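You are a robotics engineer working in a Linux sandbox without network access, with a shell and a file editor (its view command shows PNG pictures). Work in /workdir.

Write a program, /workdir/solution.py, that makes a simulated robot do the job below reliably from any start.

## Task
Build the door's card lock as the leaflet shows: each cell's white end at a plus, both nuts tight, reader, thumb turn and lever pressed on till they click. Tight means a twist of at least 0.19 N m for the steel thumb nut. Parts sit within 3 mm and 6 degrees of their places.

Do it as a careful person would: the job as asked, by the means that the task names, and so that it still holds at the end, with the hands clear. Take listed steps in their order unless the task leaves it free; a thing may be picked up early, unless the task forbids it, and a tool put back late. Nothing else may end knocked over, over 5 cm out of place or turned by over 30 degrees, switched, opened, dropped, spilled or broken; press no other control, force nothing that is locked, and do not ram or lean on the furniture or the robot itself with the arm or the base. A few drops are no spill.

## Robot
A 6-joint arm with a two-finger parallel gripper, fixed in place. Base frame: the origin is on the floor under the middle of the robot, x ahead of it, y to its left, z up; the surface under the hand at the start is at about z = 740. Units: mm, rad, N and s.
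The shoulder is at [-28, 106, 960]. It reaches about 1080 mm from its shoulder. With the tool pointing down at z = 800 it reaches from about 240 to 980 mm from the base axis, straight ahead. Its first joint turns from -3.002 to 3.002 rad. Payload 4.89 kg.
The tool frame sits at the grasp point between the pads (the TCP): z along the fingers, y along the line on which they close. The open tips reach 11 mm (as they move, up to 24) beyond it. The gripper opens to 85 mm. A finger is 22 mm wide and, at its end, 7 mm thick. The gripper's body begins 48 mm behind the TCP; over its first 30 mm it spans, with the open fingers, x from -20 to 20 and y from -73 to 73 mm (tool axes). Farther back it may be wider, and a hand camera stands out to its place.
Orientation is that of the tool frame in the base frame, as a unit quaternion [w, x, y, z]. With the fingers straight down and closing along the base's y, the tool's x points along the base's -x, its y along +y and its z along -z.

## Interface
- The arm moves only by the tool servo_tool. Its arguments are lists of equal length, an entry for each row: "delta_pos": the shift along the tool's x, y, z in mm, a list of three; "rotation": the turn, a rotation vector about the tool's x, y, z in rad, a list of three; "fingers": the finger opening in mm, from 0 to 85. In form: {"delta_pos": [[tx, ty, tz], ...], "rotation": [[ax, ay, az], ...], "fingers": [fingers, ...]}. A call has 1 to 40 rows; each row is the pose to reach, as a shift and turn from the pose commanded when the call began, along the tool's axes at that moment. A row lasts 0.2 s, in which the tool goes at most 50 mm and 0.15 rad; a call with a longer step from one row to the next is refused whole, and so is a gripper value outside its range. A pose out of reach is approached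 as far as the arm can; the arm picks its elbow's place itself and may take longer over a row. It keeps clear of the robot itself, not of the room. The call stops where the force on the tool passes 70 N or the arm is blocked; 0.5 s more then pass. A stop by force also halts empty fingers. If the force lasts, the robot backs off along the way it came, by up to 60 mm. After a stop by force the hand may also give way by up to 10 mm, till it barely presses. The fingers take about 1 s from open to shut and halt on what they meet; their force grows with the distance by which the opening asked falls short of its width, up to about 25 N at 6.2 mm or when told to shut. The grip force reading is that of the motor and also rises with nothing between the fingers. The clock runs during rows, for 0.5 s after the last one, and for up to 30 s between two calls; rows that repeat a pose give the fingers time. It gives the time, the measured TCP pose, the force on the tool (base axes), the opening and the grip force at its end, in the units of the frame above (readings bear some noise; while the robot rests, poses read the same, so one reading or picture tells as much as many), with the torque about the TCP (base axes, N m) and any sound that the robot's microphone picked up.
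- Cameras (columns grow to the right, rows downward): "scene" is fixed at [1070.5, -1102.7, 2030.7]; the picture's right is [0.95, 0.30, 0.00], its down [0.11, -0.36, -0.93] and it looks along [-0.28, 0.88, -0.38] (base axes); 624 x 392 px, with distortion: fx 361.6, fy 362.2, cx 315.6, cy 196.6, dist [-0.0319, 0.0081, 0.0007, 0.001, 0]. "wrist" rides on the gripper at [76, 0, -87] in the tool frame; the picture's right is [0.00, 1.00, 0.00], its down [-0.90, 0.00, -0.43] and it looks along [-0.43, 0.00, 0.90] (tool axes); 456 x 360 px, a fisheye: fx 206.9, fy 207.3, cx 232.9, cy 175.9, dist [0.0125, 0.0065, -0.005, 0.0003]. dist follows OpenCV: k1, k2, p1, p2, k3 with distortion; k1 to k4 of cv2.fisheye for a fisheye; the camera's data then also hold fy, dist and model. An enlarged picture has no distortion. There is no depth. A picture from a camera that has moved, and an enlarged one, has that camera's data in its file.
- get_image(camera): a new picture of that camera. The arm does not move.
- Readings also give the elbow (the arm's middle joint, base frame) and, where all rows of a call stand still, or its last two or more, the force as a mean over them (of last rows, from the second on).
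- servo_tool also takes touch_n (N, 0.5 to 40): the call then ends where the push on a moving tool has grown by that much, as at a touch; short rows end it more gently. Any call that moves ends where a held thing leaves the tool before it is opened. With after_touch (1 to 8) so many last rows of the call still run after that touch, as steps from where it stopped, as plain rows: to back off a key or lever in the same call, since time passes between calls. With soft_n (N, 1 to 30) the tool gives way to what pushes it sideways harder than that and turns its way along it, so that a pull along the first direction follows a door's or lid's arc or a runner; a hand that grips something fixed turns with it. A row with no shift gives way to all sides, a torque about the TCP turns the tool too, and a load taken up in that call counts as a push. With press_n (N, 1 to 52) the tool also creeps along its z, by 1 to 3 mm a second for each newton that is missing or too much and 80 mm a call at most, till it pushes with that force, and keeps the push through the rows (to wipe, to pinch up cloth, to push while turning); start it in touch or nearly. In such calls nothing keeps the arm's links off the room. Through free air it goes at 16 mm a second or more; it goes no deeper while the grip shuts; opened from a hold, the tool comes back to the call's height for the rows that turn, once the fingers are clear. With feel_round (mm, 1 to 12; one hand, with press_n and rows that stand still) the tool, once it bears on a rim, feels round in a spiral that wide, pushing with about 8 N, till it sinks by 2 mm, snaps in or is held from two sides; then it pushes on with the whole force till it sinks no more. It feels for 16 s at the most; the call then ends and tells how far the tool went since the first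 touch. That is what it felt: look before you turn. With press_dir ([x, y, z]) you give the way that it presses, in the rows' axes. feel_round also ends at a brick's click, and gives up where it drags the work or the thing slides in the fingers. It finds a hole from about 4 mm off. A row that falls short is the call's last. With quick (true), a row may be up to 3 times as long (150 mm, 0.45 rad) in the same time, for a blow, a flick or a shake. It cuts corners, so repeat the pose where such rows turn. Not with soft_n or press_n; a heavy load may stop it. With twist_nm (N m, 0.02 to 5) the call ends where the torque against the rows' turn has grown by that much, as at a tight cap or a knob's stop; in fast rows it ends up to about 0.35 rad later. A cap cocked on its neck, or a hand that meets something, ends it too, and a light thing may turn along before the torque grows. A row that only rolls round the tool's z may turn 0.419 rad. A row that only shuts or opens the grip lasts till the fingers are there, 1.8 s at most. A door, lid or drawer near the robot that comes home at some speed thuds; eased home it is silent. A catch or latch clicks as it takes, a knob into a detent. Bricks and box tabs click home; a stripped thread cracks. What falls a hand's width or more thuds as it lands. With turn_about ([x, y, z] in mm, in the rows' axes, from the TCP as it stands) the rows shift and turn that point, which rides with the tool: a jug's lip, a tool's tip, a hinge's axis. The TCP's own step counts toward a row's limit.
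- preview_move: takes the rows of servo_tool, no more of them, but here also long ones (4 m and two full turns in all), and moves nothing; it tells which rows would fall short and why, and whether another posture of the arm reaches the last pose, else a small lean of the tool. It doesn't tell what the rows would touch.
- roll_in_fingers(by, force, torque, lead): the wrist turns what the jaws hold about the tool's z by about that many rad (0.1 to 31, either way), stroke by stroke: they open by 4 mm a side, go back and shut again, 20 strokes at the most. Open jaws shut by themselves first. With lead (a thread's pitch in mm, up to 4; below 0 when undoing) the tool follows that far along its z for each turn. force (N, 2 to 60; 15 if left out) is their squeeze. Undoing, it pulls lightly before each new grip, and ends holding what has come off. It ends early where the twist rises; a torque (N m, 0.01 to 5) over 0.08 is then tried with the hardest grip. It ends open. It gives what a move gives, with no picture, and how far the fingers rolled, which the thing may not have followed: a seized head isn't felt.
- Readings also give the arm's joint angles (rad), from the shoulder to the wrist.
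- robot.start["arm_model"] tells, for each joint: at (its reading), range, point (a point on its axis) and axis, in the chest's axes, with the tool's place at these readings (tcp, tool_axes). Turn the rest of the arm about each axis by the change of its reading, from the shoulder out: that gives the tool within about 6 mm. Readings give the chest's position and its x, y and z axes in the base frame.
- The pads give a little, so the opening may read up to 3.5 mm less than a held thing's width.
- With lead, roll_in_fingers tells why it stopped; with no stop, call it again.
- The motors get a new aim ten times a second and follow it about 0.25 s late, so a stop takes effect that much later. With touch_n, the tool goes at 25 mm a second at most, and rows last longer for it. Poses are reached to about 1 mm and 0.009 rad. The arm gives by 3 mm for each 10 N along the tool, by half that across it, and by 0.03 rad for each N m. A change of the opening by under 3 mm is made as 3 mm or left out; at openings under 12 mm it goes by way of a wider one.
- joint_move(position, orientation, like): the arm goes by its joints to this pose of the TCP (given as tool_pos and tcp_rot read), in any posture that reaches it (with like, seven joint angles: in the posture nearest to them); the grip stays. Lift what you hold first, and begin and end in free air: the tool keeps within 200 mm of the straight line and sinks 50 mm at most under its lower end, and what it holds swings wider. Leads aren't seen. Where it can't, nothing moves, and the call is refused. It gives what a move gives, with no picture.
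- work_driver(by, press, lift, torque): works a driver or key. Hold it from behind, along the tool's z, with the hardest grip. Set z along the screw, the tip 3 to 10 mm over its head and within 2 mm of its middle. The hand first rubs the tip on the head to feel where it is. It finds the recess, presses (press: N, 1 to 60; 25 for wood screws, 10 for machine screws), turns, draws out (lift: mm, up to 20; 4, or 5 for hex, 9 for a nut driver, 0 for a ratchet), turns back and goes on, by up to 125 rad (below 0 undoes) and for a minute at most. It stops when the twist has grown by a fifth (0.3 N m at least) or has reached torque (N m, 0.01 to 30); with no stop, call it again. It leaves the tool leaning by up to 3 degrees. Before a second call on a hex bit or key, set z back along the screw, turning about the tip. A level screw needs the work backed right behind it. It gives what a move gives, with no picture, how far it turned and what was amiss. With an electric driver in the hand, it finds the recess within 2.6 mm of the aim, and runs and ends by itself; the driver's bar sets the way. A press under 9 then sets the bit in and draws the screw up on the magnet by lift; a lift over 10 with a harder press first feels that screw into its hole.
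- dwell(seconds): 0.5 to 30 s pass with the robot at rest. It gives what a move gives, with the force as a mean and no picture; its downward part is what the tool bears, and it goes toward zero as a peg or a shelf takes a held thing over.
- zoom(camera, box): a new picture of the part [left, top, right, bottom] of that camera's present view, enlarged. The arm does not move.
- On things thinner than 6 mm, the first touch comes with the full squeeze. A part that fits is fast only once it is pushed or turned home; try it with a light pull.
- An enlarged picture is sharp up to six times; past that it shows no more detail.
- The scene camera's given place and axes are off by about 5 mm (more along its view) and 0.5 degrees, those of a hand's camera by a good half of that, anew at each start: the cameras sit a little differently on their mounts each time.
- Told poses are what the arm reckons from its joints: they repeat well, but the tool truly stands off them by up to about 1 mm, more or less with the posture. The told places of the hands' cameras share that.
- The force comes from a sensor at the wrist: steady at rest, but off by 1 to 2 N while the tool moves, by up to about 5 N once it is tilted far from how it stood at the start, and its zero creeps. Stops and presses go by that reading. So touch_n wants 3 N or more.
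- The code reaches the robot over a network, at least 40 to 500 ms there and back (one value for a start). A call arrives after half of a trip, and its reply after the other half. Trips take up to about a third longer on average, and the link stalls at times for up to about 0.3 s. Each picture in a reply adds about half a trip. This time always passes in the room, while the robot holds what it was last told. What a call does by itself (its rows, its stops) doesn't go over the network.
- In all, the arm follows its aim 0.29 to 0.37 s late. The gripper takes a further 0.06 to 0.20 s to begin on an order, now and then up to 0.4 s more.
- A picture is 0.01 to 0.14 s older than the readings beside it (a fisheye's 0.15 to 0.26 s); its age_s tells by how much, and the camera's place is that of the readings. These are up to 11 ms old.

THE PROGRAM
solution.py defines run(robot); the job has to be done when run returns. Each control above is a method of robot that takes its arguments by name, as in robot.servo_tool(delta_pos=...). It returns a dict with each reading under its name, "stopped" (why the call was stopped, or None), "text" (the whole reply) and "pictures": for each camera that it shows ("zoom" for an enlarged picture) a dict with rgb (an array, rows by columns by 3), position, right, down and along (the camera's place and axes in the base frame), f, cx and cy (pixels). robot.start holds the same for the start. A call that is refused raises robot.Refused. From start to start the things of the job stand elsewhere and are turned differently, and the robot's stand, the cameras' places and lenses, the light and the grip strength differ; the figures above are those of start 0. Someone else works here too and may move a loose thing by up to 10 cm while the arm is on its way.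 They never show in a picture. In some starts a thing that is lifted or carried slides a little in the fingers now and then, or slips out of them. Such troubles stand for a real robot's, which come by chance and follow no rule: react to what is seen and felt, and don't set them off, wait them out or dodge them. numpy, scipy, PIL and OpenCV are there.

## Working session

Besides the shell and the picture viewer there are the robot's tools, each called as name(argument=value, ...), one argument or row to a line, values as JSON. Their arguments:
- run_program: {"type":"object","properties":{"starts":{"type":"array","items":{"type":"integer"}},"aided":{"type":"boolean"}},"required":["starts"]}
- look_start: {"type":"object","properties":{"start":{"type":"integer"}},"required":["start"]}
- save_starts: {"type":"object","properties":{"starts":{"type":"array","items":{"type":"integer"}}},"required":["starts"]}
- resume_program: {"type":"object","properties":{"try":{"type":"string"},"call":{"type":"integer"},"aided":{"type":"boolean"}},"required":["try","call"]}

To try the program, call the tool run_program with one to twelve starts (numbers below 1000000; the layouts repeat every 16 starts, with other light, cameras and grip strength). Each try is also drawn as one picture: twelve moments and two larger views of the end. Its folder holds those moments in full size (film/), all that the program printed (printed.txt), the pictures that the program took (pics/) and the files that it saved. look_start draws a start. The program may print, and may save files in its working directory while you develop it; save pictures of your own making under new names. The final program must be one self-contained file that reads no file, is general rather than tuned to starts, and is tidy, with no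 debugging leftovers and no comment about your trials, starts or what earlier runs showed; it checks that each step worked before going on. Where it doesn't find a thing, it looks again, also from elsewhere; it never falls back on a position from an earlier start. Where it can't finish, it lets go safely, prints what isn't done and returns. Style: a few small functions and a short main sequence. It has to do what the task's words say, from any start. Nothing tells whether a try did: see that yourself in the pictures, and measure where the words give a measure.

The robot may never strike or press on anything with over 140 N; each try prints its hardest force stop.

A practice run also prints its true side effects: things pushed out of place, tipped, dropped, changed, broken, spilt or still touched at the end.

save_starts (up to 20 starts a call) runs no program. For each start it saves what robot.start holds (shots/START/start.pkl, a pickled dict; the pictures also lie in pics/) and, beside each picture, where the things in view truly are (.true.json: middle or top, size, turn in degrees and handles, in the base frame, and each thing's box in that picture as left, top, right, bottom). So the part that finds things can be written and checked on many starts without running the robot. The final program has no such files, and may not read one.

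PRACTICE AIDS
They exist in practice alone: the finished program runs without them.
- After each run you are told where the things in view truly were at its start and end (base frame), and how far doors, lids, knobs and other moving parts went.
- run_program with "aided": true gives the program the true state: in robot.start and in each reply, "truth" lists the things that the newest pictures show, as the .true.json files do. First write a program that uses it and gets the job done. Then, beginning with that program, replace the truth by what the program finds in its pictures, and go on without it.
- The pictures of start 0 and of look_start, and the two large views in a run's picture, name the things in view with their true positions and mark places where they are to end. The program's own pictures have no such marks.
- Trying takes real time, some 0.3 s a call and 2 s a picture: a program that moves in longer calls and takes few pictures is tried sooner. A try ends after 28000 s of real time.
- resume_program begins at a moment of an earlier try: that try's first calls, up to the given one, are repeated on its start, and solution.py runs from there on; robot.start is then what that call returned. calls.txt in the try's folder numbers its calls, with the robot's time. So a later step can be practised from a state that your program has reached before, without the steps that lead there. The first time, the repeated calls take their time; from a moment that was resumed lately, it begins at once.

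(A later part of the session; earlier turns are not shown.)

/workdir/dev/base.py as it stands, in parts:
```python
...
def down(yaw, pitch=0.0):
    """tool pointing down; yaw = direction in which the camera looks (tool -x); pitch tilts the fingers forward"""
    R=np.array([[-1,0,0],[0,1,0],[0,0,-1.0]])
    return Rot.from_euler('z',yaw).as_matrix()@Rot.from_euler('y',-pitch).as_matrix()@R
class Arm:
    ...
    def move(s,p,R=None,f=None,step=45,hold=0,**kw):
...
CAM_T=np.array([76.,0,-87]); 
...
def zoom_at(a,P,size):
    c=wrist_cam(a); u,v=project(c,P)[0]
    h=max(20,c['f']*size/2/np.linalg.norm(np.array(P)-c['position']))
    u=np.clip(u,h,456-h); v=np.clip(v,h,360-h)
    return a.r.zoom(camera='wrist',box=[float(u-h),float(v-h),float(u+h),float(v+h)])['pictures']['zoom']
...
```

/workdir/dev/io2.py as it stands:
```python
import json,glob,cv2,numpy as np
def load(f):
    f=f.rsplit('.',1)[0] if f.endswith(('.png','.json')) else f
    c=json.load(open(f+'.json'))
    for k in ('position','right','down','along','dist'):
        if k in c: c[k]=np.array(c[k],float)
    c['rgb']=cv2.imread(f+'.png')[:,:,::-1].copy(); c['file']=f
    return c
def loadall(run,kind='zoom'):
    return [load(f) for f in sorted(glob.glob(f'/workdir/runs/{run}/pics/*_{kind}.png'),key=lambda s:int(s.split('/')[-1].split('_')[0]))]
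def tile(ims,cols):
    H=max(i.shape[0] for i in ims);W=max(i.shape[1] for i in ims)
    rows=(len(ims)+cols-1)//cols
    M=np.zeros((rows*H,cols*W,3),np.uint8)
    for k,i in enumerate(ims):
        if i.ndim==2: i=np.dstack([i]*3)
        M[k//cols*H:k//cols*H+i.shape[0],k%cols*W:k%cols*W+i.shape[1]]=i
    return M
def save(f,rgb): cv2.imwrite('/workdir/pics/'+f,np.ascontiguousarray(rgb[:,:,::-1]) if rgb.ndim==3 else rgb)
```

View /workdir/pics/m.png

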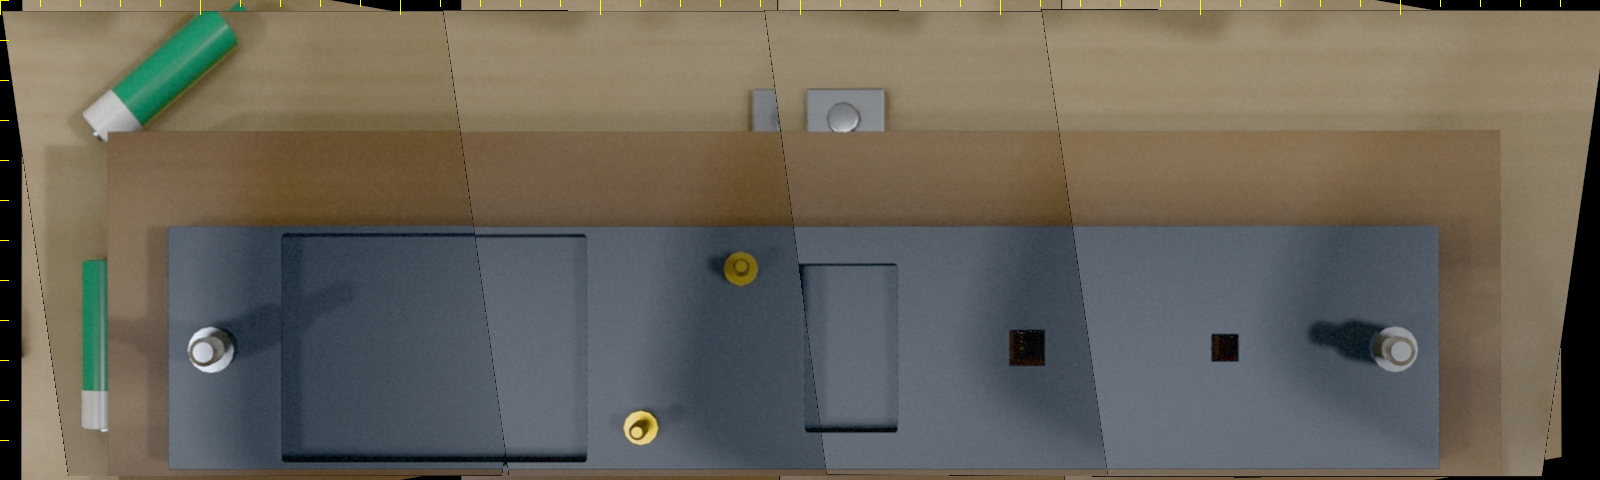

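```bash
cd /workdir; cat > dev/vis0.py <<'E'
"""offline measuring tools"""
import numpy as np, cv2
from scipy.spatial.transform import Rotation as Rot
UP=np.array([0,0,1.0])
def pose(p=(0,0,0),rv=(0,0,0)):
    T=np.eye(4); T[:3,:3]=Rot.from_rotvec(rv).as_matrix(); T[:3,3]=p; return T
def flat(x,y,z,yaw): return pose((x,y,z),(0,0,yaw))
def apply(T,P): return P@T[:3,:3].T+T[:3,3]
inv=np.linalg.inv
def rect(a,b,x=0,y=0): return np.array([[a,b],[-a,b],[-a,-b],[a,-b]])/2+[x,y]
def circle(d,x=0,y=0,n=48,ph=0):
    t=np.arange(n)*2*np.pi/n+ph; return np.c_[np.cos(t),np.sin(t)]*d/2+[x,y]
# edge rows: P(3) T(3) N1(3) N2(3) kind
ANY,OUTLINE,BOTH=0,1,2
def seg(a,b,n1,n2,kind,n,trim=0.0):
    a,b=np.array(a,float),np.array(b,float); L=np.linalg.norm(b-a); t=(b-a)/L
    s=trim+(np.arange(n)+.5)/n*(L-2*trim)
    return np.c_[a+s[:,None]*t,np.tile(np.r_[t,n1,n2,kind],(n,1))]
def sides(poly):
    for a,b in zip(poly,np.roll(poly,-1,0)):
        d=(b-a)/np.linalg.norm(b-a); yield a,b,np.array([d[1],-d[0],0])
def rim(poly,z,n=1,trim=0,face=1,kind=ANY,mark=False):
    return np.vstack([seg([*a,z],[*b,z],UP*face,UP*face if mark else o,kind,n,trim) for a,b,o in sides(poly)])
def foot(poly,z,n=1,trim=0):
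    return np.vstack([seg([*a,z],[*b,z],o,o,ANY,n,trim) for a,b,o in sides(poly)])
def posts(poly,z0,z1,n,kind=OUTLINE):
    S=list(sides(poly))
    return np.vstack([seg([*a,z0],[*a,z1],S[i-1][2],o,kind,n,0.3) for i,(a,b,o) in enumerate(S)])
def solid(poly,z0,z1):
    return np.array([[*o,o[:2]@a] for a,b,o in sides(poly)]+[[0,0,1,z1],[0,0,-1,-z0]])
def hidden(P,eye,solids,eps=0.15):
    D=eye-P; out=np.zeros(len(P),bool)
    for S in solids:
        num=S[:,3]-eps-P@S[:,:3].T; den=D@S[:,:3].T
        t=num/np.where(abs(den)<1e-9,1e-9,den)
        out|=np.maximum(np.where(den<0,t,-9).max(1),0)<np.minimum(np.where(den>=0,t,9).min(1),1)
    return out
def visible(E,solids,eye):
    D=eye-E[:,:3]; a=(D*E[:,6:9]).sum(1)>0; b=(D*E[:,9:12]).sum(1)>0
    ok=np.where(E[:,12]==ANY,a|b,np.where(E[:,12]==OUTLINE,a^b,a&b))
    return ok&~hidden(E[:,:3],eye,solids)
class View:
    def __init__(s,c):
        s.T=np.eye(4); M=np.array([c['right'],c['down'],c['along']]).T
        u,_,vt=np.linalg.svd(M); s.T[:3,:3]=u@vt; s.T[:3,3]=c['position']
        s.f,s.c=c['f'],np.array([c['cx'],c['cy']])-0.5; s.rgb=c['rgb']
        s.img=cv2.GaussianBlur(np.sqrt(c['rgb'].astype(np.float32)+8)*12,(0,0),0.8)
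    def pix(s,Pc): return Pc[:,:2]/Pc[:,2:]*s.f+s.c
def match(v,Pc,Tc,reach):
    uv=v.pix(Pc); t=v.pix(Pc+0.1*Tc)-uv; t/=np.linalg.norm(t,axis=1,keepdims=True)+1e-9; n=t[:,::-1]*[1,-1]
    k=int(np.ceil(reach))+2; s=np.arange(-k,k+1.0); prof=0
    for o in(-2,0,2):
        q=((uv+o*t)[:,None]+s[:,None]*n[:,None]).astype(np.float32)
        prof=prof+cv2.remap(v.img,q[...,0],q[...,1],cv2.INTER_LINEAR,borderMode=cv2.BORDER_REPLICATE)/3
    g=np.linalg.norm(prof[:,2:]-prof[:,:-2],axis=2)/2; s=s[1:-1]
    peak=(g[:,1:-1]>=g[:,:-2])&(g[:,1:-1]>=g[:,2:])
    i=(np.sqrt(g[:,1:-1])*peak*np.exp(-(s[1:-1]/reach)**2)).argmax(1)+1; r=np.arange(len(i))
    a,b,c=g[r,i-1],g[r,i],g[r,i+1]
    off=s[i]+np.clip(0.5*(a-c)/np.minimum(a-2*b+c,-1e-6),-.5,.5)
    h,w=v.img.shape[:2]; inside=(uv>4).all(1)&(uv<[w-5,h-5]).all(1)&(Pc[:,2]>10)
    return uv+off[:,None]*n,n,np.clip((b-0.5)/2,0,1)*inside*peak[r,i-1]
def solve(x,sig,scene,views,reaches=(12,8,5,3,2,2),x0=None):
    """scene(x)-> list per view of (E,solids,T_cam_from_obj)"""
    x=np.array(x,float); x0=x.copy() if x0 is None else x0; sig=np.array(sig,float)
    for reach in reaches:
        obs=[]
        for v,(E,S,T) in zip(views,scene(x)):
            ok=np.flatnonzero(visible(E,S,inv(T)[:3,3]))
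            q,n,w=match(v,apply(T,E[ok,:3]),E[ok,3:6]@T[:3,:3].T,reach); m=w>0
            obs.append((ok[m],q[m],n[m],w[m]))
        def res(x): return np.concatenate([((v.pix(apply(T,E[o[0],:3]))-o[1])*o[2]).sum(1) for v,(E,S,T),o in zip(views,scene(x),obs)])
        w0=np.concatenate([o[3] for o in obs]); r=res(x)
        J=np.array([(res(x+1e-3*sig[i]*np.eye(len(x))[i])-r)/1e-3 for i in range(len(x))]).T
        d=np.zeros(len(x))
        for _ in range(6):
            w=w0/(1+((r+J@d)/(reach/3))**2)**1.5
            H=J.T@(J*w[:,None])/2+np.eye(len(x))
            d=-np.linalg.solve(H,J.T@(w*r)/2+(x-x0)/sig)
        x=x+d*sig
    return x,np.sqrt(np.diag(inv(H)))*sig,r+J@d,w
def draw(v,E,S,T,k=2,gamma=0.6):
    im=cv2.resize((255*(v.rgb/255)**gamma).astype(np.uint8),None,fx=k,fy=k,interpolation=cv2.INTER_CUBIC)
    ok=visible(E,S,inv(T)[:3,3])
    for p in (v.pix(apply(T,E[ok,:3]))+.5)*k-.5:
        if abs(p).max()<5000: cv2.circle(im,(int(p[0]*16),int(p[1]*16)),14,(255,0,0),-1,cv2.LINE_AA,4)
    return im[::-1,::-1]
E
cat > dev/t3.py <<'E'
import sys; sys.path.insert(0,'/workdir/dev')
from vis0 import *; from io2 import *
import pickle
np.set_printoptions(precision=3,suppress=True,linewidth=200)
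Z=loadall('008_start7'); Z=Z[:1]+Z[3:]; V=[View(z) for z in Z]
P=dict(L=314,W=58,DL=350,DW=100,dz=-8,h1u=56,h1=8.8,h2u=104,h2=6.8,mu=12,mw=25,ml=41,hu=-91,hw=77,hl=55,p1u=-41,p1v=-19,p2u=-15,p2v=19,pd=8,pz=3,pd2=3.6,pz2=9,s1=-146,s2=146,sd=10,sz=20,sd2=6,sz2=38,sd3=4.5,pd3=2.6,md=-5,hd=-5)
names=list(P)
def door(p):
    p=type('P',(),dict(zip(names,p)))
    E=[rim(rect(p.L,p.W),0,100,1),foot(rect(p.L,p.W),p.dz,60,1),rim(rect(p.DL,p.DW),p.dz,50,1),
       rim(rect(p.h1,p.h1,p.h1u),0,12,.5,mark=True),rim(rect(p.h2,p.h2,p.h2u),0,10,.5,mark=True),
       rim(rect(p.mw,p.ml,p.mu),0,25,1.5,mark=True),rim(rect(p.hw,p.hl,p.hu),0,40,1.5,mark=True),
       foot(rect(p.mw,p.ml,p.mu)[::-1],p.md,15,8),foot(rect(p.hw,p.hl,p.hu)[::-1],p.hd,25,8)]
    S=[]
    for u,v in((p.p1u,p.p1v),(p.p2u,p.p2v)):
        E+=[rim(circle(p.pd,u,v,24),p.pz),posts(circle(p.pd2,u,v),p.pz+1,p.pz2-2,6),rim(circle(p.pd3,u,v,12),p.pz2)]
        S+=[solid(circle(p.pd2,u,v,12),0,p.pz2),solid(circle(p.pd,u,v,12),0,p.pz)]
    for u in(p.s1,p.s2):
        E+=[rim(circle(p.sd,u,0,24),p.sz),posts(circle(p.sd,u,0),1,p.sz-1,12),posts(circle(p.sd2,u,0),p.sz+1,p.sz2-2,12),rim(circle(p.sd3,u,0,16),p.sz2)]
        S+=[solid(circle(p.sd2,u,0,12),0,p.sz2),solid(circle(p.sd,u,0,12),0,p.sz)]
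    S+=[solid(rect(p.L,p.W),p.dz,p.md-0.5)]
    return np.vstack(E),S
n=len(names)
cache={}
def scene(x,per=False):
    key=x[12:12+n].tobytes()
    if key not in cache:
        if len(cache)>200: cache.clear()
        cache[key]=door(x[12:12+n])
    E,S=cache[key]; D=flat(713,-90.8,788,-np.pi/2)@pose(x[:3],x[3:6]); C=pose(x[6:9],x[9:12])
    out=[]
    for i,v in enumerate(V):
        e=pose(x[12+n+3*i:15+n+3*i]) if len(x)>12+n else np.eye(4)
        out.append((E,S,inv(e@v.T@C)@D))
    return out
x=np.r_[np.zeros(12),list(P.values())]; sig=np.r_[[5]*3,[.01]*3,[3]*3,[.01]*3,[3]*n]
x,s,r,w=solve(x,sig,scene,V,(14,12,10,8,6,5,4,3,3))
print(x[:12],np.sqrt((w*r*r).sum()/w.sum()))
x=np.r_[x,np.zeros(3*len(V))]; sig=np.r_[sig,[.2]*3*len(V)]
x,s,r,w=solve(x,sig,scene,V,(4,3,2,2,2))
print(x[:12],x[[3,4,5,9,10,11]]*1000,np.sqrt((w*r*r).sum()/w.sum()))
print({k:round(float(v),2) for k,v in zip(names,x[12:])})
print(x[12+n:].reshape(-1,18).round(2))
sc=scene(x)
save('m.png',tile([draw(V[i],*sc[i],k=1.3) for i in(1,3,15,17,21,23)],3))
pickle.dump(x,open('dev/ba7.pkl','wb'))
E
time python3 dev/t3.py
```

```text
[ 0.562  1.284  1.328  0.002 -0.    -0.    -1.223  0.963 -0.094 -0.     0.003  0.003] 0.39877342690022777
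[ 0.543  1.264  1.189  0.001 -0.001 -0.    -1.308  1.031 -0.064  0.     0.003  0.003] [ 1.166 -0.759 -0.321  0.472  3.189  3.464] 0.24382140232987257
{'L': 315.94, 'W': 58.92, 'DL': 350.16, 'DW': 98.83, 'dz': -9.8, 'h1u': 55.99, 'h1': 8.63, 'h2u': 106.05, 'h2': 6.62, 'mu': 12.02, 'mw': 25.19, 'ml': 41.29, 'hu': -91.95, 'hw': 77.32, 'hl': 55.77, 'p1u': -39.96, 'p1v': -19.04, 'p2u': -15.96, 'p2v': 18.95, 'pd': 8.07, 'pz': 3.3, 'pd2': 3.92, 'pz2': 11.28, 's1': -146.05, 's2': 146.03, 'sd': 9.98, 'sz': 16.21, 'sd2': 5.96, 'sz2': 35.02, 'sd3': 3.84, 'pd3': 2.44, 'md': -0.05, 'hd': -0.07}
[[-0.01 -0.05  0.04  0.04 -0.01 -0.03  0.13  0.16 -0.09 -0.1   0.05  0.15  0.01 -0.02  0.04 -0.    0.06  0.05]
 [ 0.03 -0.08  0.17  0.03  0.04 -0.07 -0.09 -0.07 -0.02  0.   -0.15  0.16  0.08  0.1  -0.01  0.07 -0.1  -0.13]
 [ 0.13  0.11  0.2  -0.02  0.03 -0.11 -0.05 -0.07 -0.03 -0.04  0.02 -0.08 -0.19  0.16  0.17 -0.18 -0.02 -0.08]
 [ 0.14 -0.05  0.14 -0.03 -0.04 -0.06 -0.06  0.06 -0.08  0.03 -0.1  -0.14  0.15  0.06 -0.18 -0.07 -0.08 -0.01]]
real	0m39.991s
user	0m39.951s
sys	0m1.670s
```

View /workdir/pics/m.png

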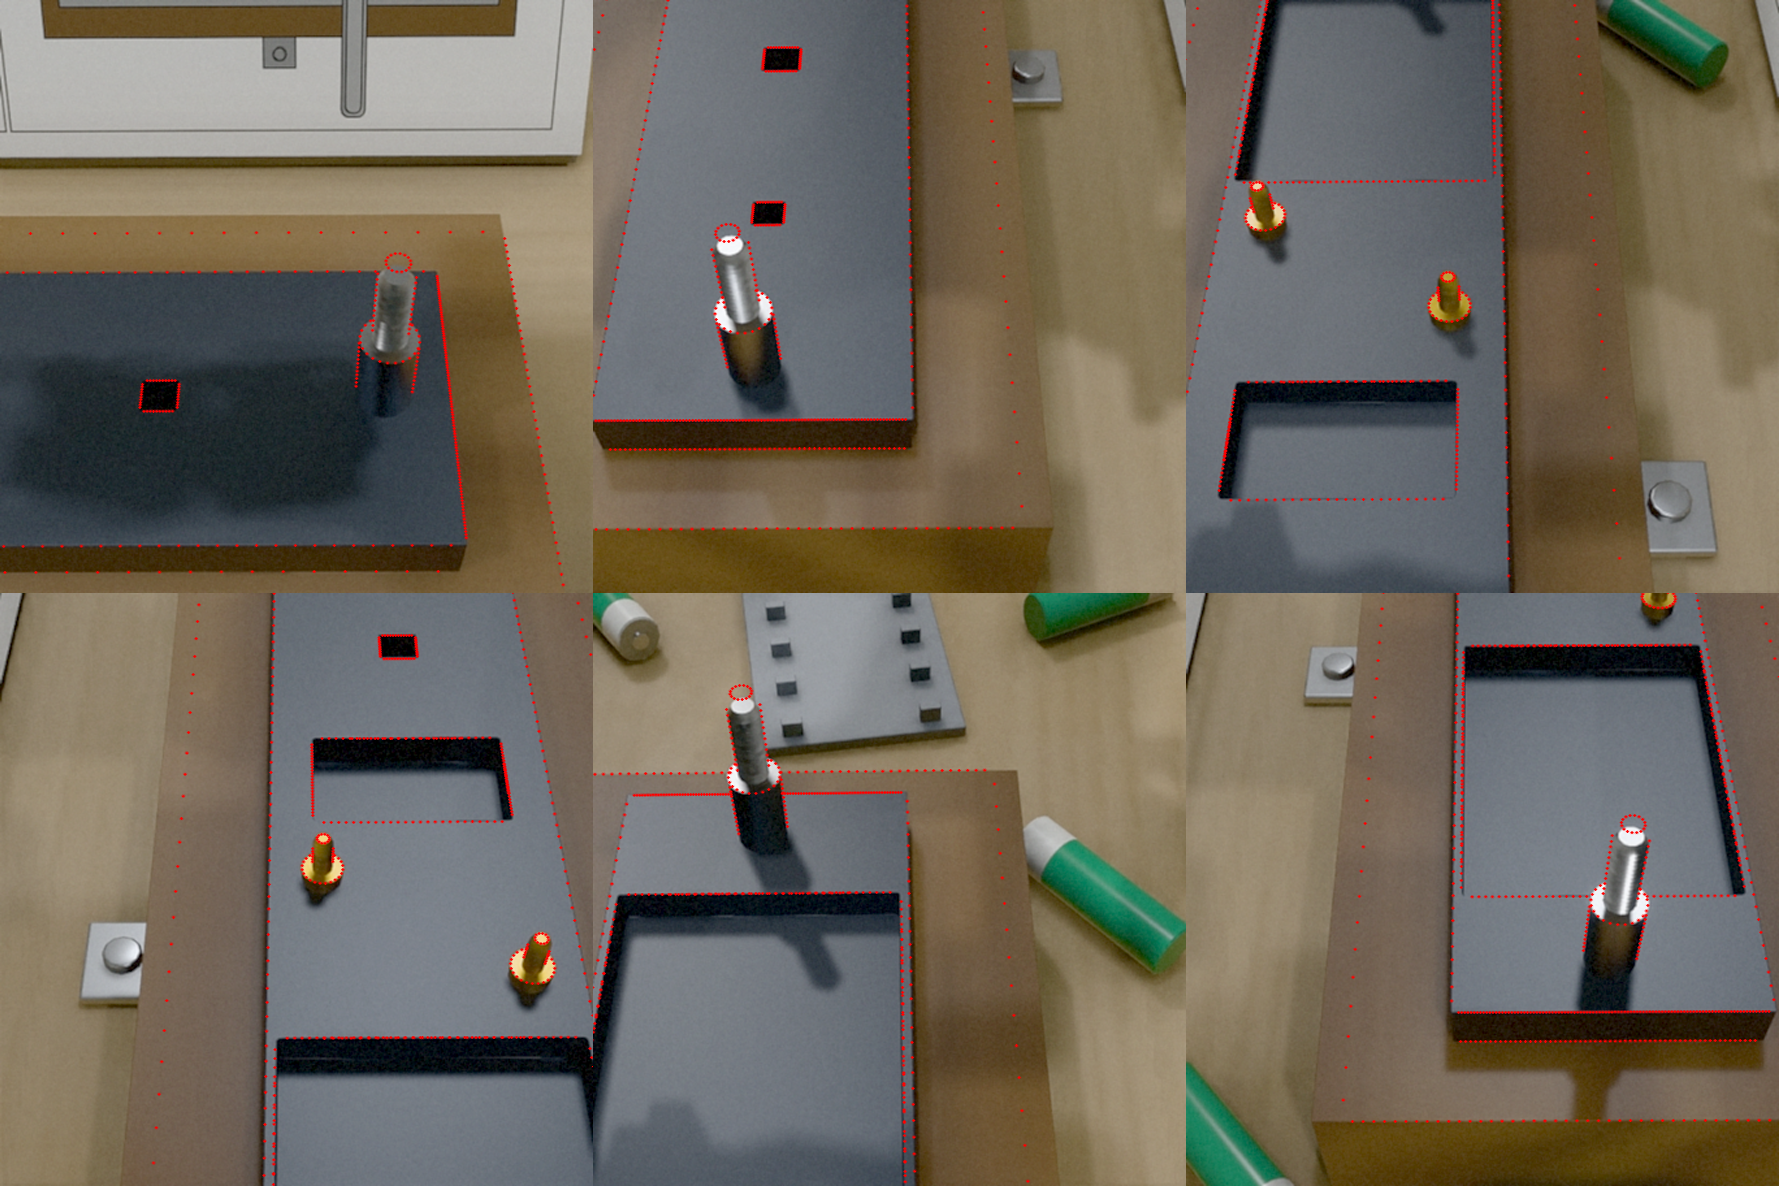

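```bash
cd /workdir
cat dev/base.py > solution.py; cat >> solution.py <<'E'
def run(robot):
    a=Arm(robot)
    items=[('holder',[503,151,745],100),('pcb',[508,255,746],75),('bush',[584,145,744],50),('nut',[600,-125,747],50),('cover1',[490,40,760],130),('cover2',[497,-170,760],150),('turn',[611,-253,754],55),('motor',[533,-283,750],60),('cass',[530,-405,746],60),('reader',[448,-413,747],100),('cell',[651,199,747],65),('lever',[657,-432,780],150),('spindles',[697,-357,783],100),('rest',[724,205,745],150)]
    for n,P,s in items:
        for yaw,tilt,dist,pitch in ((0,0.0,190,0),(1.3,0.6,200,0),(0,1.25,240,0.55),(-1.3,0.6,200,0)):
            if n in('lever','spindles'): dist+=60
            R=down(yaw,pitch); fw=np.array([np.cos(yaw),np.sin(yaw),0])
            C=np.array(P,float)+dist*(np.array([0,0,np.cos(tilt)])-np.sin(tilt)*fw)
            T=C-R@CAM_T
            if T[2]<815: T[2]=815
            a.move([*a.p[:2],max(a.p[2],900)]); a.move([*T[:2],max(T[2],900)],R)
            a.move(T,R,hold=3)
            zoom_at(a,P,s)
E
```

```text
(no output)
```

run_program(
  starts=[7],
)

```text
start 7: the program ran to its end; ended at 417 s after 224 calls; force stops 0; side effects: none; picture: runs/010_start7/film.png
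truly, at the start (base frame, mm): long spindle middle [694.0, -336.0, 783.0], turned -81.0 degrees; short spindle middle [701.0, -379.0, 777.0], turned -81.0 degrees; spring cassette middle [530.0, -405.0, 746.0], turned 114.0 degrees; clutch motor middle [533.0, -283.0, 750.0], turned 72.0 degrees; circuit board middle [508.0, 255.0, 746.0], turned -172.0 degrees; cell holder middle [503.0, 151.0, 745.0], turned 75.0 degrees; green cell middle [651.0, 199.0, 747.0], turned -55.0 degrees; green cell middle [809.0, 199.0, 747.0], turned 26.0 degrees; green cell middle [714.0, 93.0, 747.0], turned -180.0 degrees; green cell middle [793.0, 77.0, 747.0], turned 131.0 degrees; lock cover middle [495.0, -71.0, 754.0], turned -88.0 degrees; nylon bush middle [584.0, 145.0, 744.0], turned -75.0 degrees; steel thumb nut middle [628.0, 72.0, 747.0], turned 137.0 degrees; steel thumb nut middle [600.0, -125.0, 747.0], turned -66.0 degrees; card reader middle [448.0, -413.0, 747.0], turned -87.0 degrees; thumb turn middle [611.0, -253.0, 754.0], turned 83.0 degrees
truly, at the end (base frame, mm): long spindle middle [694.0, -336.0, 783.0], turned -81.0 degrees; spring cassette middle [530.0, -405.0, 746.0], turned 114.0 degrees; clutch motor middle [533.0, -283.0, 750.0], turned 72.0 degrees; circuit board middle [508.0, 255.0, 746.0], turned -172.0 degrees; cell holder middle [503.0, 151.0, 745.0], turned 75.0 degrees; green cell middle [651.0, 199.0, 747.0], turned -55.0 degrees; green cell middle [809.0, 199.0, 747.0], turned 26.0 degrees; green cell middle [714.0, 93.0, 747.0], turned -180.0 degrees; green cell middle [793.0, 77.0, 747.0], turned 131.0 degrees; lock cover middle [495.0, -71.0, 754.0], turned -88.0 degrees; nylon bush middle [584.0, 145.0, 744.0], turned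 -75.0 degrees; steel thumb nut middle [600.0, -125.0, 747.0], turned -66.0 degrees; card reader middle [448.0, -413.0, 747.0], turned -87.0 degrees; thumb turn middle [611.0, -253.0, 754.0], turned 83.0 degrees; lever handle middle [657.0, -432.0, 791.0], turned -81.0 degrees; cell rest middle [724.0, 205.0, 744.0], turned -82.0 degrees
```

```bash
cd /workdir; python3 - <<'E'
import sys; sys.path.insert(0,'/workdir/dev')
from io2 import *
Z=loadall('010_start7'); print(len(Z))
save('m.png',cv2.resize(tile([(255*(z['rgb'][::-1,::-1]/255)**0.75).astype(np.uint8) for z in Z[2::4]+[Z[45]]],5),None,fx=0.8,fy=0.8,interpolation=cv2.INTER_AREA))
E
```

```text
56
```

View /workdir/pics/m.png

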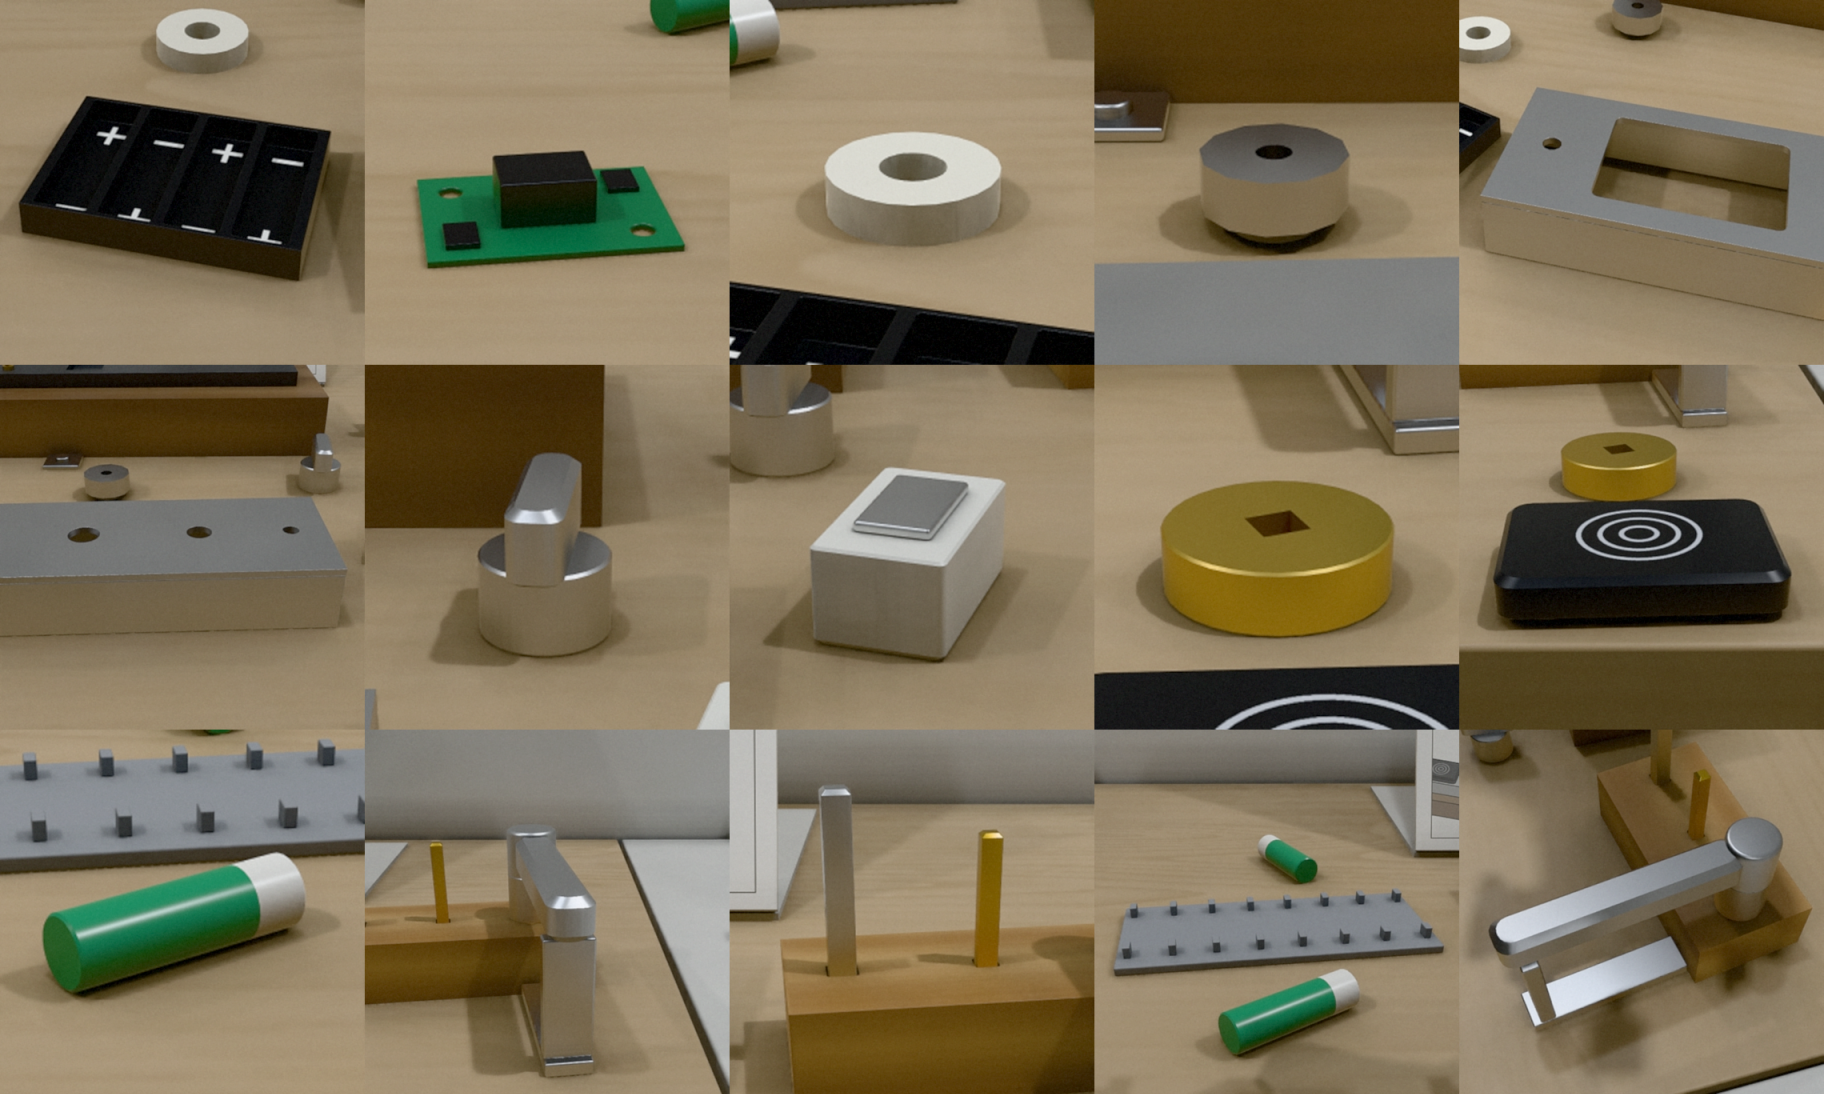

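```bash
cd /workdir; cat > dev/t4.py <<'E'
import sys; sys.path.insert(0,'/workdir/dev')
from vis0 import *; from io2 import *
import pickle
np.set_printoptions(precision=2,suppress=True,linewidth=200)
xb=pickle.load(open('dev/ba7.pkl','rb')); C=pose(xb[6:9],xb[9:12])
Z=loadall('010_start7'); V=[View(z) for z in Z]
for v in V: v.T=pose((0,0,0.8))@v.T@C
def O(p): return type('P',(),p)
def rrect(a,b,r,n=4):
    out=[]
    for k,(sx,sy) in enumerate(((1,1),(-1,1),(-1,-1),(1,-1))):
        t=k*np.pi/2+np.linspace(0,np.pi/2,n+1); out.append(np.c_[sx*(a/2-r)+r*np.cos(t),sy*(b/2-r)+r*np.sin(t)])
    return np.vstack(out)
def holder(p):
    E=[rim(rect(p.a,p.b),p.h,40,1),foot(rect(p.a,p.b),0,30,1),posts(rect(p.a,p.b),0,p.h,8)]
    for i in range(4):
        u=(i-1.5)*p.pitch
        E.append(rim(rect(p.sw,p.sl,u),p.h,12,2,mark=True))
        for s in(1,-1):
            E.append(rim(rect(p.ml,p.mw,u,s*p.mv),p.mz,6,.2,mark=True))
    return np.vstack(E),[solid(rect(p.a,3,0,s*(p.b/2-1.5)),0,p.h) for s in(1,-1)]
def pcb(p):
    E=[rim(rect(p.a,p.b),p.h,40,1),rim(rect(p.ca,p.cb),p.ch,20,1),foot(rect(p.ca,p.cb),p.h,15,1),posts(rect(p.ca,p.cb),p.h,p.ch,8)]
    for s in(1,-1): E+=[rim(circle(p.d,s*p.hu,s*p.hv,24),p.h,mark=True),rim(rect(p.sa,p.sb,s*p.su,-s*p.sv),p.sh,8,.5)]
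    return np.vstack(E),[solid(rect(p.ca,p.cb),0,p.ch)]
def bush(p): return np.vstack([rim(circle(p.d,n=96),p.h),rim(circle(p.i),p.h,mark=True),foot(circle(p.d,n=96),0),posts(circle(p.d,n=96),0,p.h,8)]),[]
def nut(p): return np.vstack([rim(circle(p.d,n=12,ph=p.ph/10),p.h,8),rim(circle(p.i),p.h,mark=True),foot(circle(p.d,n=12,ph=p.ph/10),p.z,6),foot(circle(p.bd),0)]),[solid(circle(p.d,n=12),p.z,p.h)]
def cover(p):
    E=[rim(rect(p.a,p.b),p.h,100,1),foot(rect(p.a,p.b),0,60,1),rim(rect(p.wa,p.wb,p.wu),p.h,30,5,mark=True)]
    for d,u in((p.d1,p.u1),(p.d2,p.u2),(p.d3,p.u3),(p.d3,-p.u3)): E.append(rim(circle(d,u,0,32),p.h,mark=True))
    return np.vstack(E),[]
def turn(p):
    return np.vstack([rim(rrect(p.ta,p.tb,p.tr),p.h,5),rim(rrect(p.a,p.b,p.r),p.h2,5),rim(circle(p.d),p.hh),foot(circle(p.d),0),posts(circle(p.d),0,p.hh,10),foot(rrect(p.a,p.b,p.r),p.hh,4)]),[solid(rrect(p.a,p.b,p.r),p.hh,p.h2)]
def motor(p):
    return np.vstack([rim(rect(p.a,p.b),p.h,30,1.5),foot(rect(p.a,p.b),0.5,20,1.5),posts(rect(p.a-.5,p.b-.5),1,p.h-1,12),rim(rect(p.ta,p.tb),p.th,20,1)]),[solid(rect(p.ta,p.tb),0,p.th)]
def cass(p): return np.vstack([rim(circle(p.d,n=96),p.h),rim(rect(p.i,p.i),p.h2,12,.4,mark=True),foot(circle(p.d,n=96),0),posts(circle(p.d,n=96),0,p.h,8)]),[]
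def reader(p):
    E=[rim(rrect(p.a,p.b,p.r),p.h2,12),foot(rrect(p.a,p.b,p.r),p.z,8),foot(rrect(p.sa,p.sb,4),0,8)]
    for d in(p.d1,p.d2,p.d3):
        for s in(1,-1): E.append(rim(circle(d+s*p.w),p.h,mark=True))
    return np.vstack(E),[solid(rrect(p.a,p.b,p.r),p.z,p.h2)]
def cell(p):
    c=circle(p.d); E=np.vstack([rim(c,p.x1),rim(c,p.x0,face=-1),foot(c,p.xw),posts(c,p.x0,p.x1,40),rim(circle(p.nd,n=16),p.xn)])
    M=np.array([[0,0,1],[1,0,0],[0,1,0.]])
    for k in(0,3,6,9): E[:,k:k+3]=E[:,k:k+3]@M.T
    E[:,2]+=p.d/2
    S=solid(c,p.x0,p.x1); S[:,:3]=S[:,:3]@M.T; S[:,3]+=S[:,2]*p.d/2
    return E,[S]
def lever(p):
    sh=np.array([0,-1])
    return np.vstack([rim(circle(p.d),p.h),posts(circle(p.d),2,p.h-2,30),foot(circle(p.d),0),rim(rrect(p.ta,p.tl,p.tr)+sh*(p.te-p.tl/2),p.bh,10),rim(rrect(p.a,p.tl,p.r)+sh*(p.e-p.tl/2),p.bh2,10),foot(rrect(p.a,p.tl,p.r)+sh*(p.e-p.tl/2),p.bz,10)]),[solid(circle(p.d),0,p.h+1)]
def spindle(p):
    return np.vstack([rim(rect(p.t,p.t),p.h,8,.2),rim(rect(p.a,p.a),p.h2,8,.2),posts(rect(p.a,p.a),26,p.h2,40,ANY)]),[]
J={'holder':(holder,[0],(503,151,740,75),dict(a=76,b=54,h=10,pitch=18,sw=15.5,sl=50.8,ml=9,mw=1.6,mv=17,mz=2)),
'pcb':(pcb,[1],(508,255,740,-172),dict(a=40,b=52,h=1.6,ca=16,cb=20,ch=11.6,d=5,hu=12,hv=19,sa=9,sb=7,su=12,sv=19,sh=3)),
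'bush':(bush,[2],(584,145,740,0),dict(d=32,h=8,i=12.2)),
'nut':(nut,[3],(600,-125,740,-66),dict(d=26.8,h=14,i=6.4,z=4,bd=20,ph=2.6)),
'cover':(cover,[4,5],(495,-71,740,-88),dict(a=324,b=66,h=29,wa=70,wb=49,wu=-92,d1=13,u1=56,d2=10.5,u2=106,d3=7.5,u3=146)),
'turn':(turn,[6],(611,-253,740,83),dict(ta=6.5,tb=28.5,tr=3,h=28,a=10,b=32,r=4,h2=26,d=24,hh=14)),
'motor':(motor,[7],(533,-283,740,72),dict(a=24,b=40,h=18,ta=14,tb=24,th=20)),
'cass':(cass,[8],(530,-405,740,114),dict(d=42,h=11.7,i=8.7,h2=12)),
'reader':(reader,[9],(448,-413,740,-87),dict(a=78,b=56,r=7,h2=12,z=4,sa=69,sb=47,h=14,d1=10,d2=22,d3=34,w=1.5)),
'cell':(cell,[10],(651,199,740,-55),dict(d=14,x0=-25,x1=24,xw=14,nd=5,xn=25)),
'lever':(lever,[11],(707.4,-424,770,-81),dict(d=24,h=42,ta=11,tl=110,tr=5,te=111,bh=42,a=18,r=7,e=114,bh2=39,bz=28)),
'long':(spindle,[12],(694,-336,746,-81),dict(t=5.6,h=75,a=8,h2=73.8)),
'short':(spindle,[12],(701,-379,746,-81),dict(t=4,h=62,a=6,h2=61))}
ims=[]
for nm in sys.argv[1:] or J:
    fn,idx,p0,P=J[nm]; vs=[V[4*i+k] for i in idx for k in range(4)]
    T0=flat(*p0[:3],np.radians(p0[3]))
    def scene(x):
        E,S=fn(O(dict(zip(P,x[6:])))); T=T0@pose(x[:3],x[3:6])
        return [(E,S,inv(pose(x[6+len(P)+3*i:9+len(P)+3*i])@v.T)@T) for i,v in enumerate(vs)]
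    tl=.02 if nm in('long','short') else 1e-4
    x=np.r_[np.zeros(6),list(P.values()),np.zeros(3*len(vs))]; sig=np.r_[2,2,.2,tl,tl,.02,[2]*len(P),[.1]*3*len(vs)]
    x,s,r,w=solve(x,sig,scene,vs,(10,8,6,5,4,3,3,2,2))
    print(nm,x[:3],x[3:6]*1000,round(np.sqrt((w*r*r).sum()/w.sum()),2),{k:round(float(v),2) for k,v in zip(P,x[6:])})
    sc=scene(x); ims+=[draw(vs[i],*sc[i],k=1,gamma=.75) for i in(0,1)]
save('m.png',tile(ims[:12],4)); 
if ims[12:]: save('m2.png',tile(ims[12:24],4))
E
time python3 dev/t4.py
```

```text
holder [-1.19  0.05  0.25] [-0.    0.    4.49] 0.31 {'a': 75.92, 'b': 54.37, 'h': 10.16, 'pitch': 18.01, 'sw': 15.24, 'sl': 51.73, 'ml': 9.16, 'mw': 0.0, 'mv': 17.15, 'mz': 3.3}
pcb [1.34 1.22 0.  ] [0.   0.01 5.9 ] 0.31 {'a': 39.85, 'b': 51.92, 'h': 1.67, 'ca': 15.87, 'cb': 19.61, 'ch': 11.5, 'd': 5.18, 'hu': 11.98, 'hv': 19.01, 'sa': 10.21, 'sb': 7.02, 'su': 10.98, 'sv': 18.5, 'sh': 3.1}
bush [-0.33 -1.98  0.16] [-0.   -0.   -0.28] 0.26 {'d': 31.94, 'h': 8.0, 'i': 12.33}
nut [ 1.16 -1.5   0.13] [-0.   -0.   -2.58] 0.2 {'d': 27.11, 'h': 14.15, 'i': 6.5, 'z': 4.08, 'bd': 15.67, 'ph': 0.02}
cover [ 1.98 -0.36 -0.22] [ 0.02 -0.03  0.24] 0.21 {'a': 324.37, 'b': 66.0, 'h': 28.96, 'wa': 67.71, 'wb': 45.72, 'wu': -92.11, 'd1': 13.51, 'u1': 56.08, 'd2': 10.66, 'u2': 106.09, 'd3': 6.78, 'u3': 146.11}
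turn [-1.56  0.68  0.4 ] [-0.01  0.   -3.6 ] 0.24 {'ta': 7.08, 'tb': 29.14, 'tr': 3.06, 'h': 27.68, 'a': 10.13, 'b': 32.09, 'r': 3.08, 'h2': 26.12, 'd': 23.88, 'hh': 15.23}
motor [-1.22  0.21  0.75] [-0.01 -0.    0.2 ] 0.27 {'a': 25.82, 'b': 40.11, 'h': 17.38, 'ta': 14.83, 'tb': 23.81, 'th': 19.58}
cass [-1.47  1.66 -0.24] [ 0.01  0.01 -6.2 ] 0.26 {'d': 40.92, 'h': 12.45, 'i': 9.01, 'h2': 12.47}
reader [ 0.56 -1.06  0.06] [ 0.    0.   -6.67] 0.37 {'a': 76.26, 'b': 55.98, 'r': 6.08, 'h2': 11.84, 'z': 3.04, 'sa': 70.88, 'sb': 45.38, 'h': 14.41, 'd1': 9.95, 'd2': 22.02, 'd3': 34.06, 'w': 0.0}
cell [ 0.34 -1.55  0.27] [ 0.   -0.   -6.39] 0.37 {'d': 14.17, 'x0': -24.2, 'x1': 23.95, 'xw': 13.27, 'nd': 3.38, 'xn': 25.33}
lever [ 1.96 -0.26 -0.07] [ 0.01 -0.   -6.98] 0.26 {'d': 22.69, 'h': 41.94, 'ta': 12.14, 'tl': 108.36, 'tr': 5.47, 'te': 111.77, 'bh': 41.35, 'a': 17.99, 'r': 6.1, 'e': 114.68, 'bh2': 38.21, 'bz': 28.23}
long [ 1.89 -0.89  0.01] [ 0.17  0.45 -4.7 ] 0.33 {'t': 5.72, 'h': 75.37, 'a': 7.9, 'h2': 74.01}
short [ 1.37 -1.31  0.01] [  1.21  -0.47 -11.  ] 0.29 {'t': 4.11, 'h': 62.41, 'a': 5.84, 'h2': 61.26}
real	1m0.610s
user	1m3.352s
sys	0m1.817s
```

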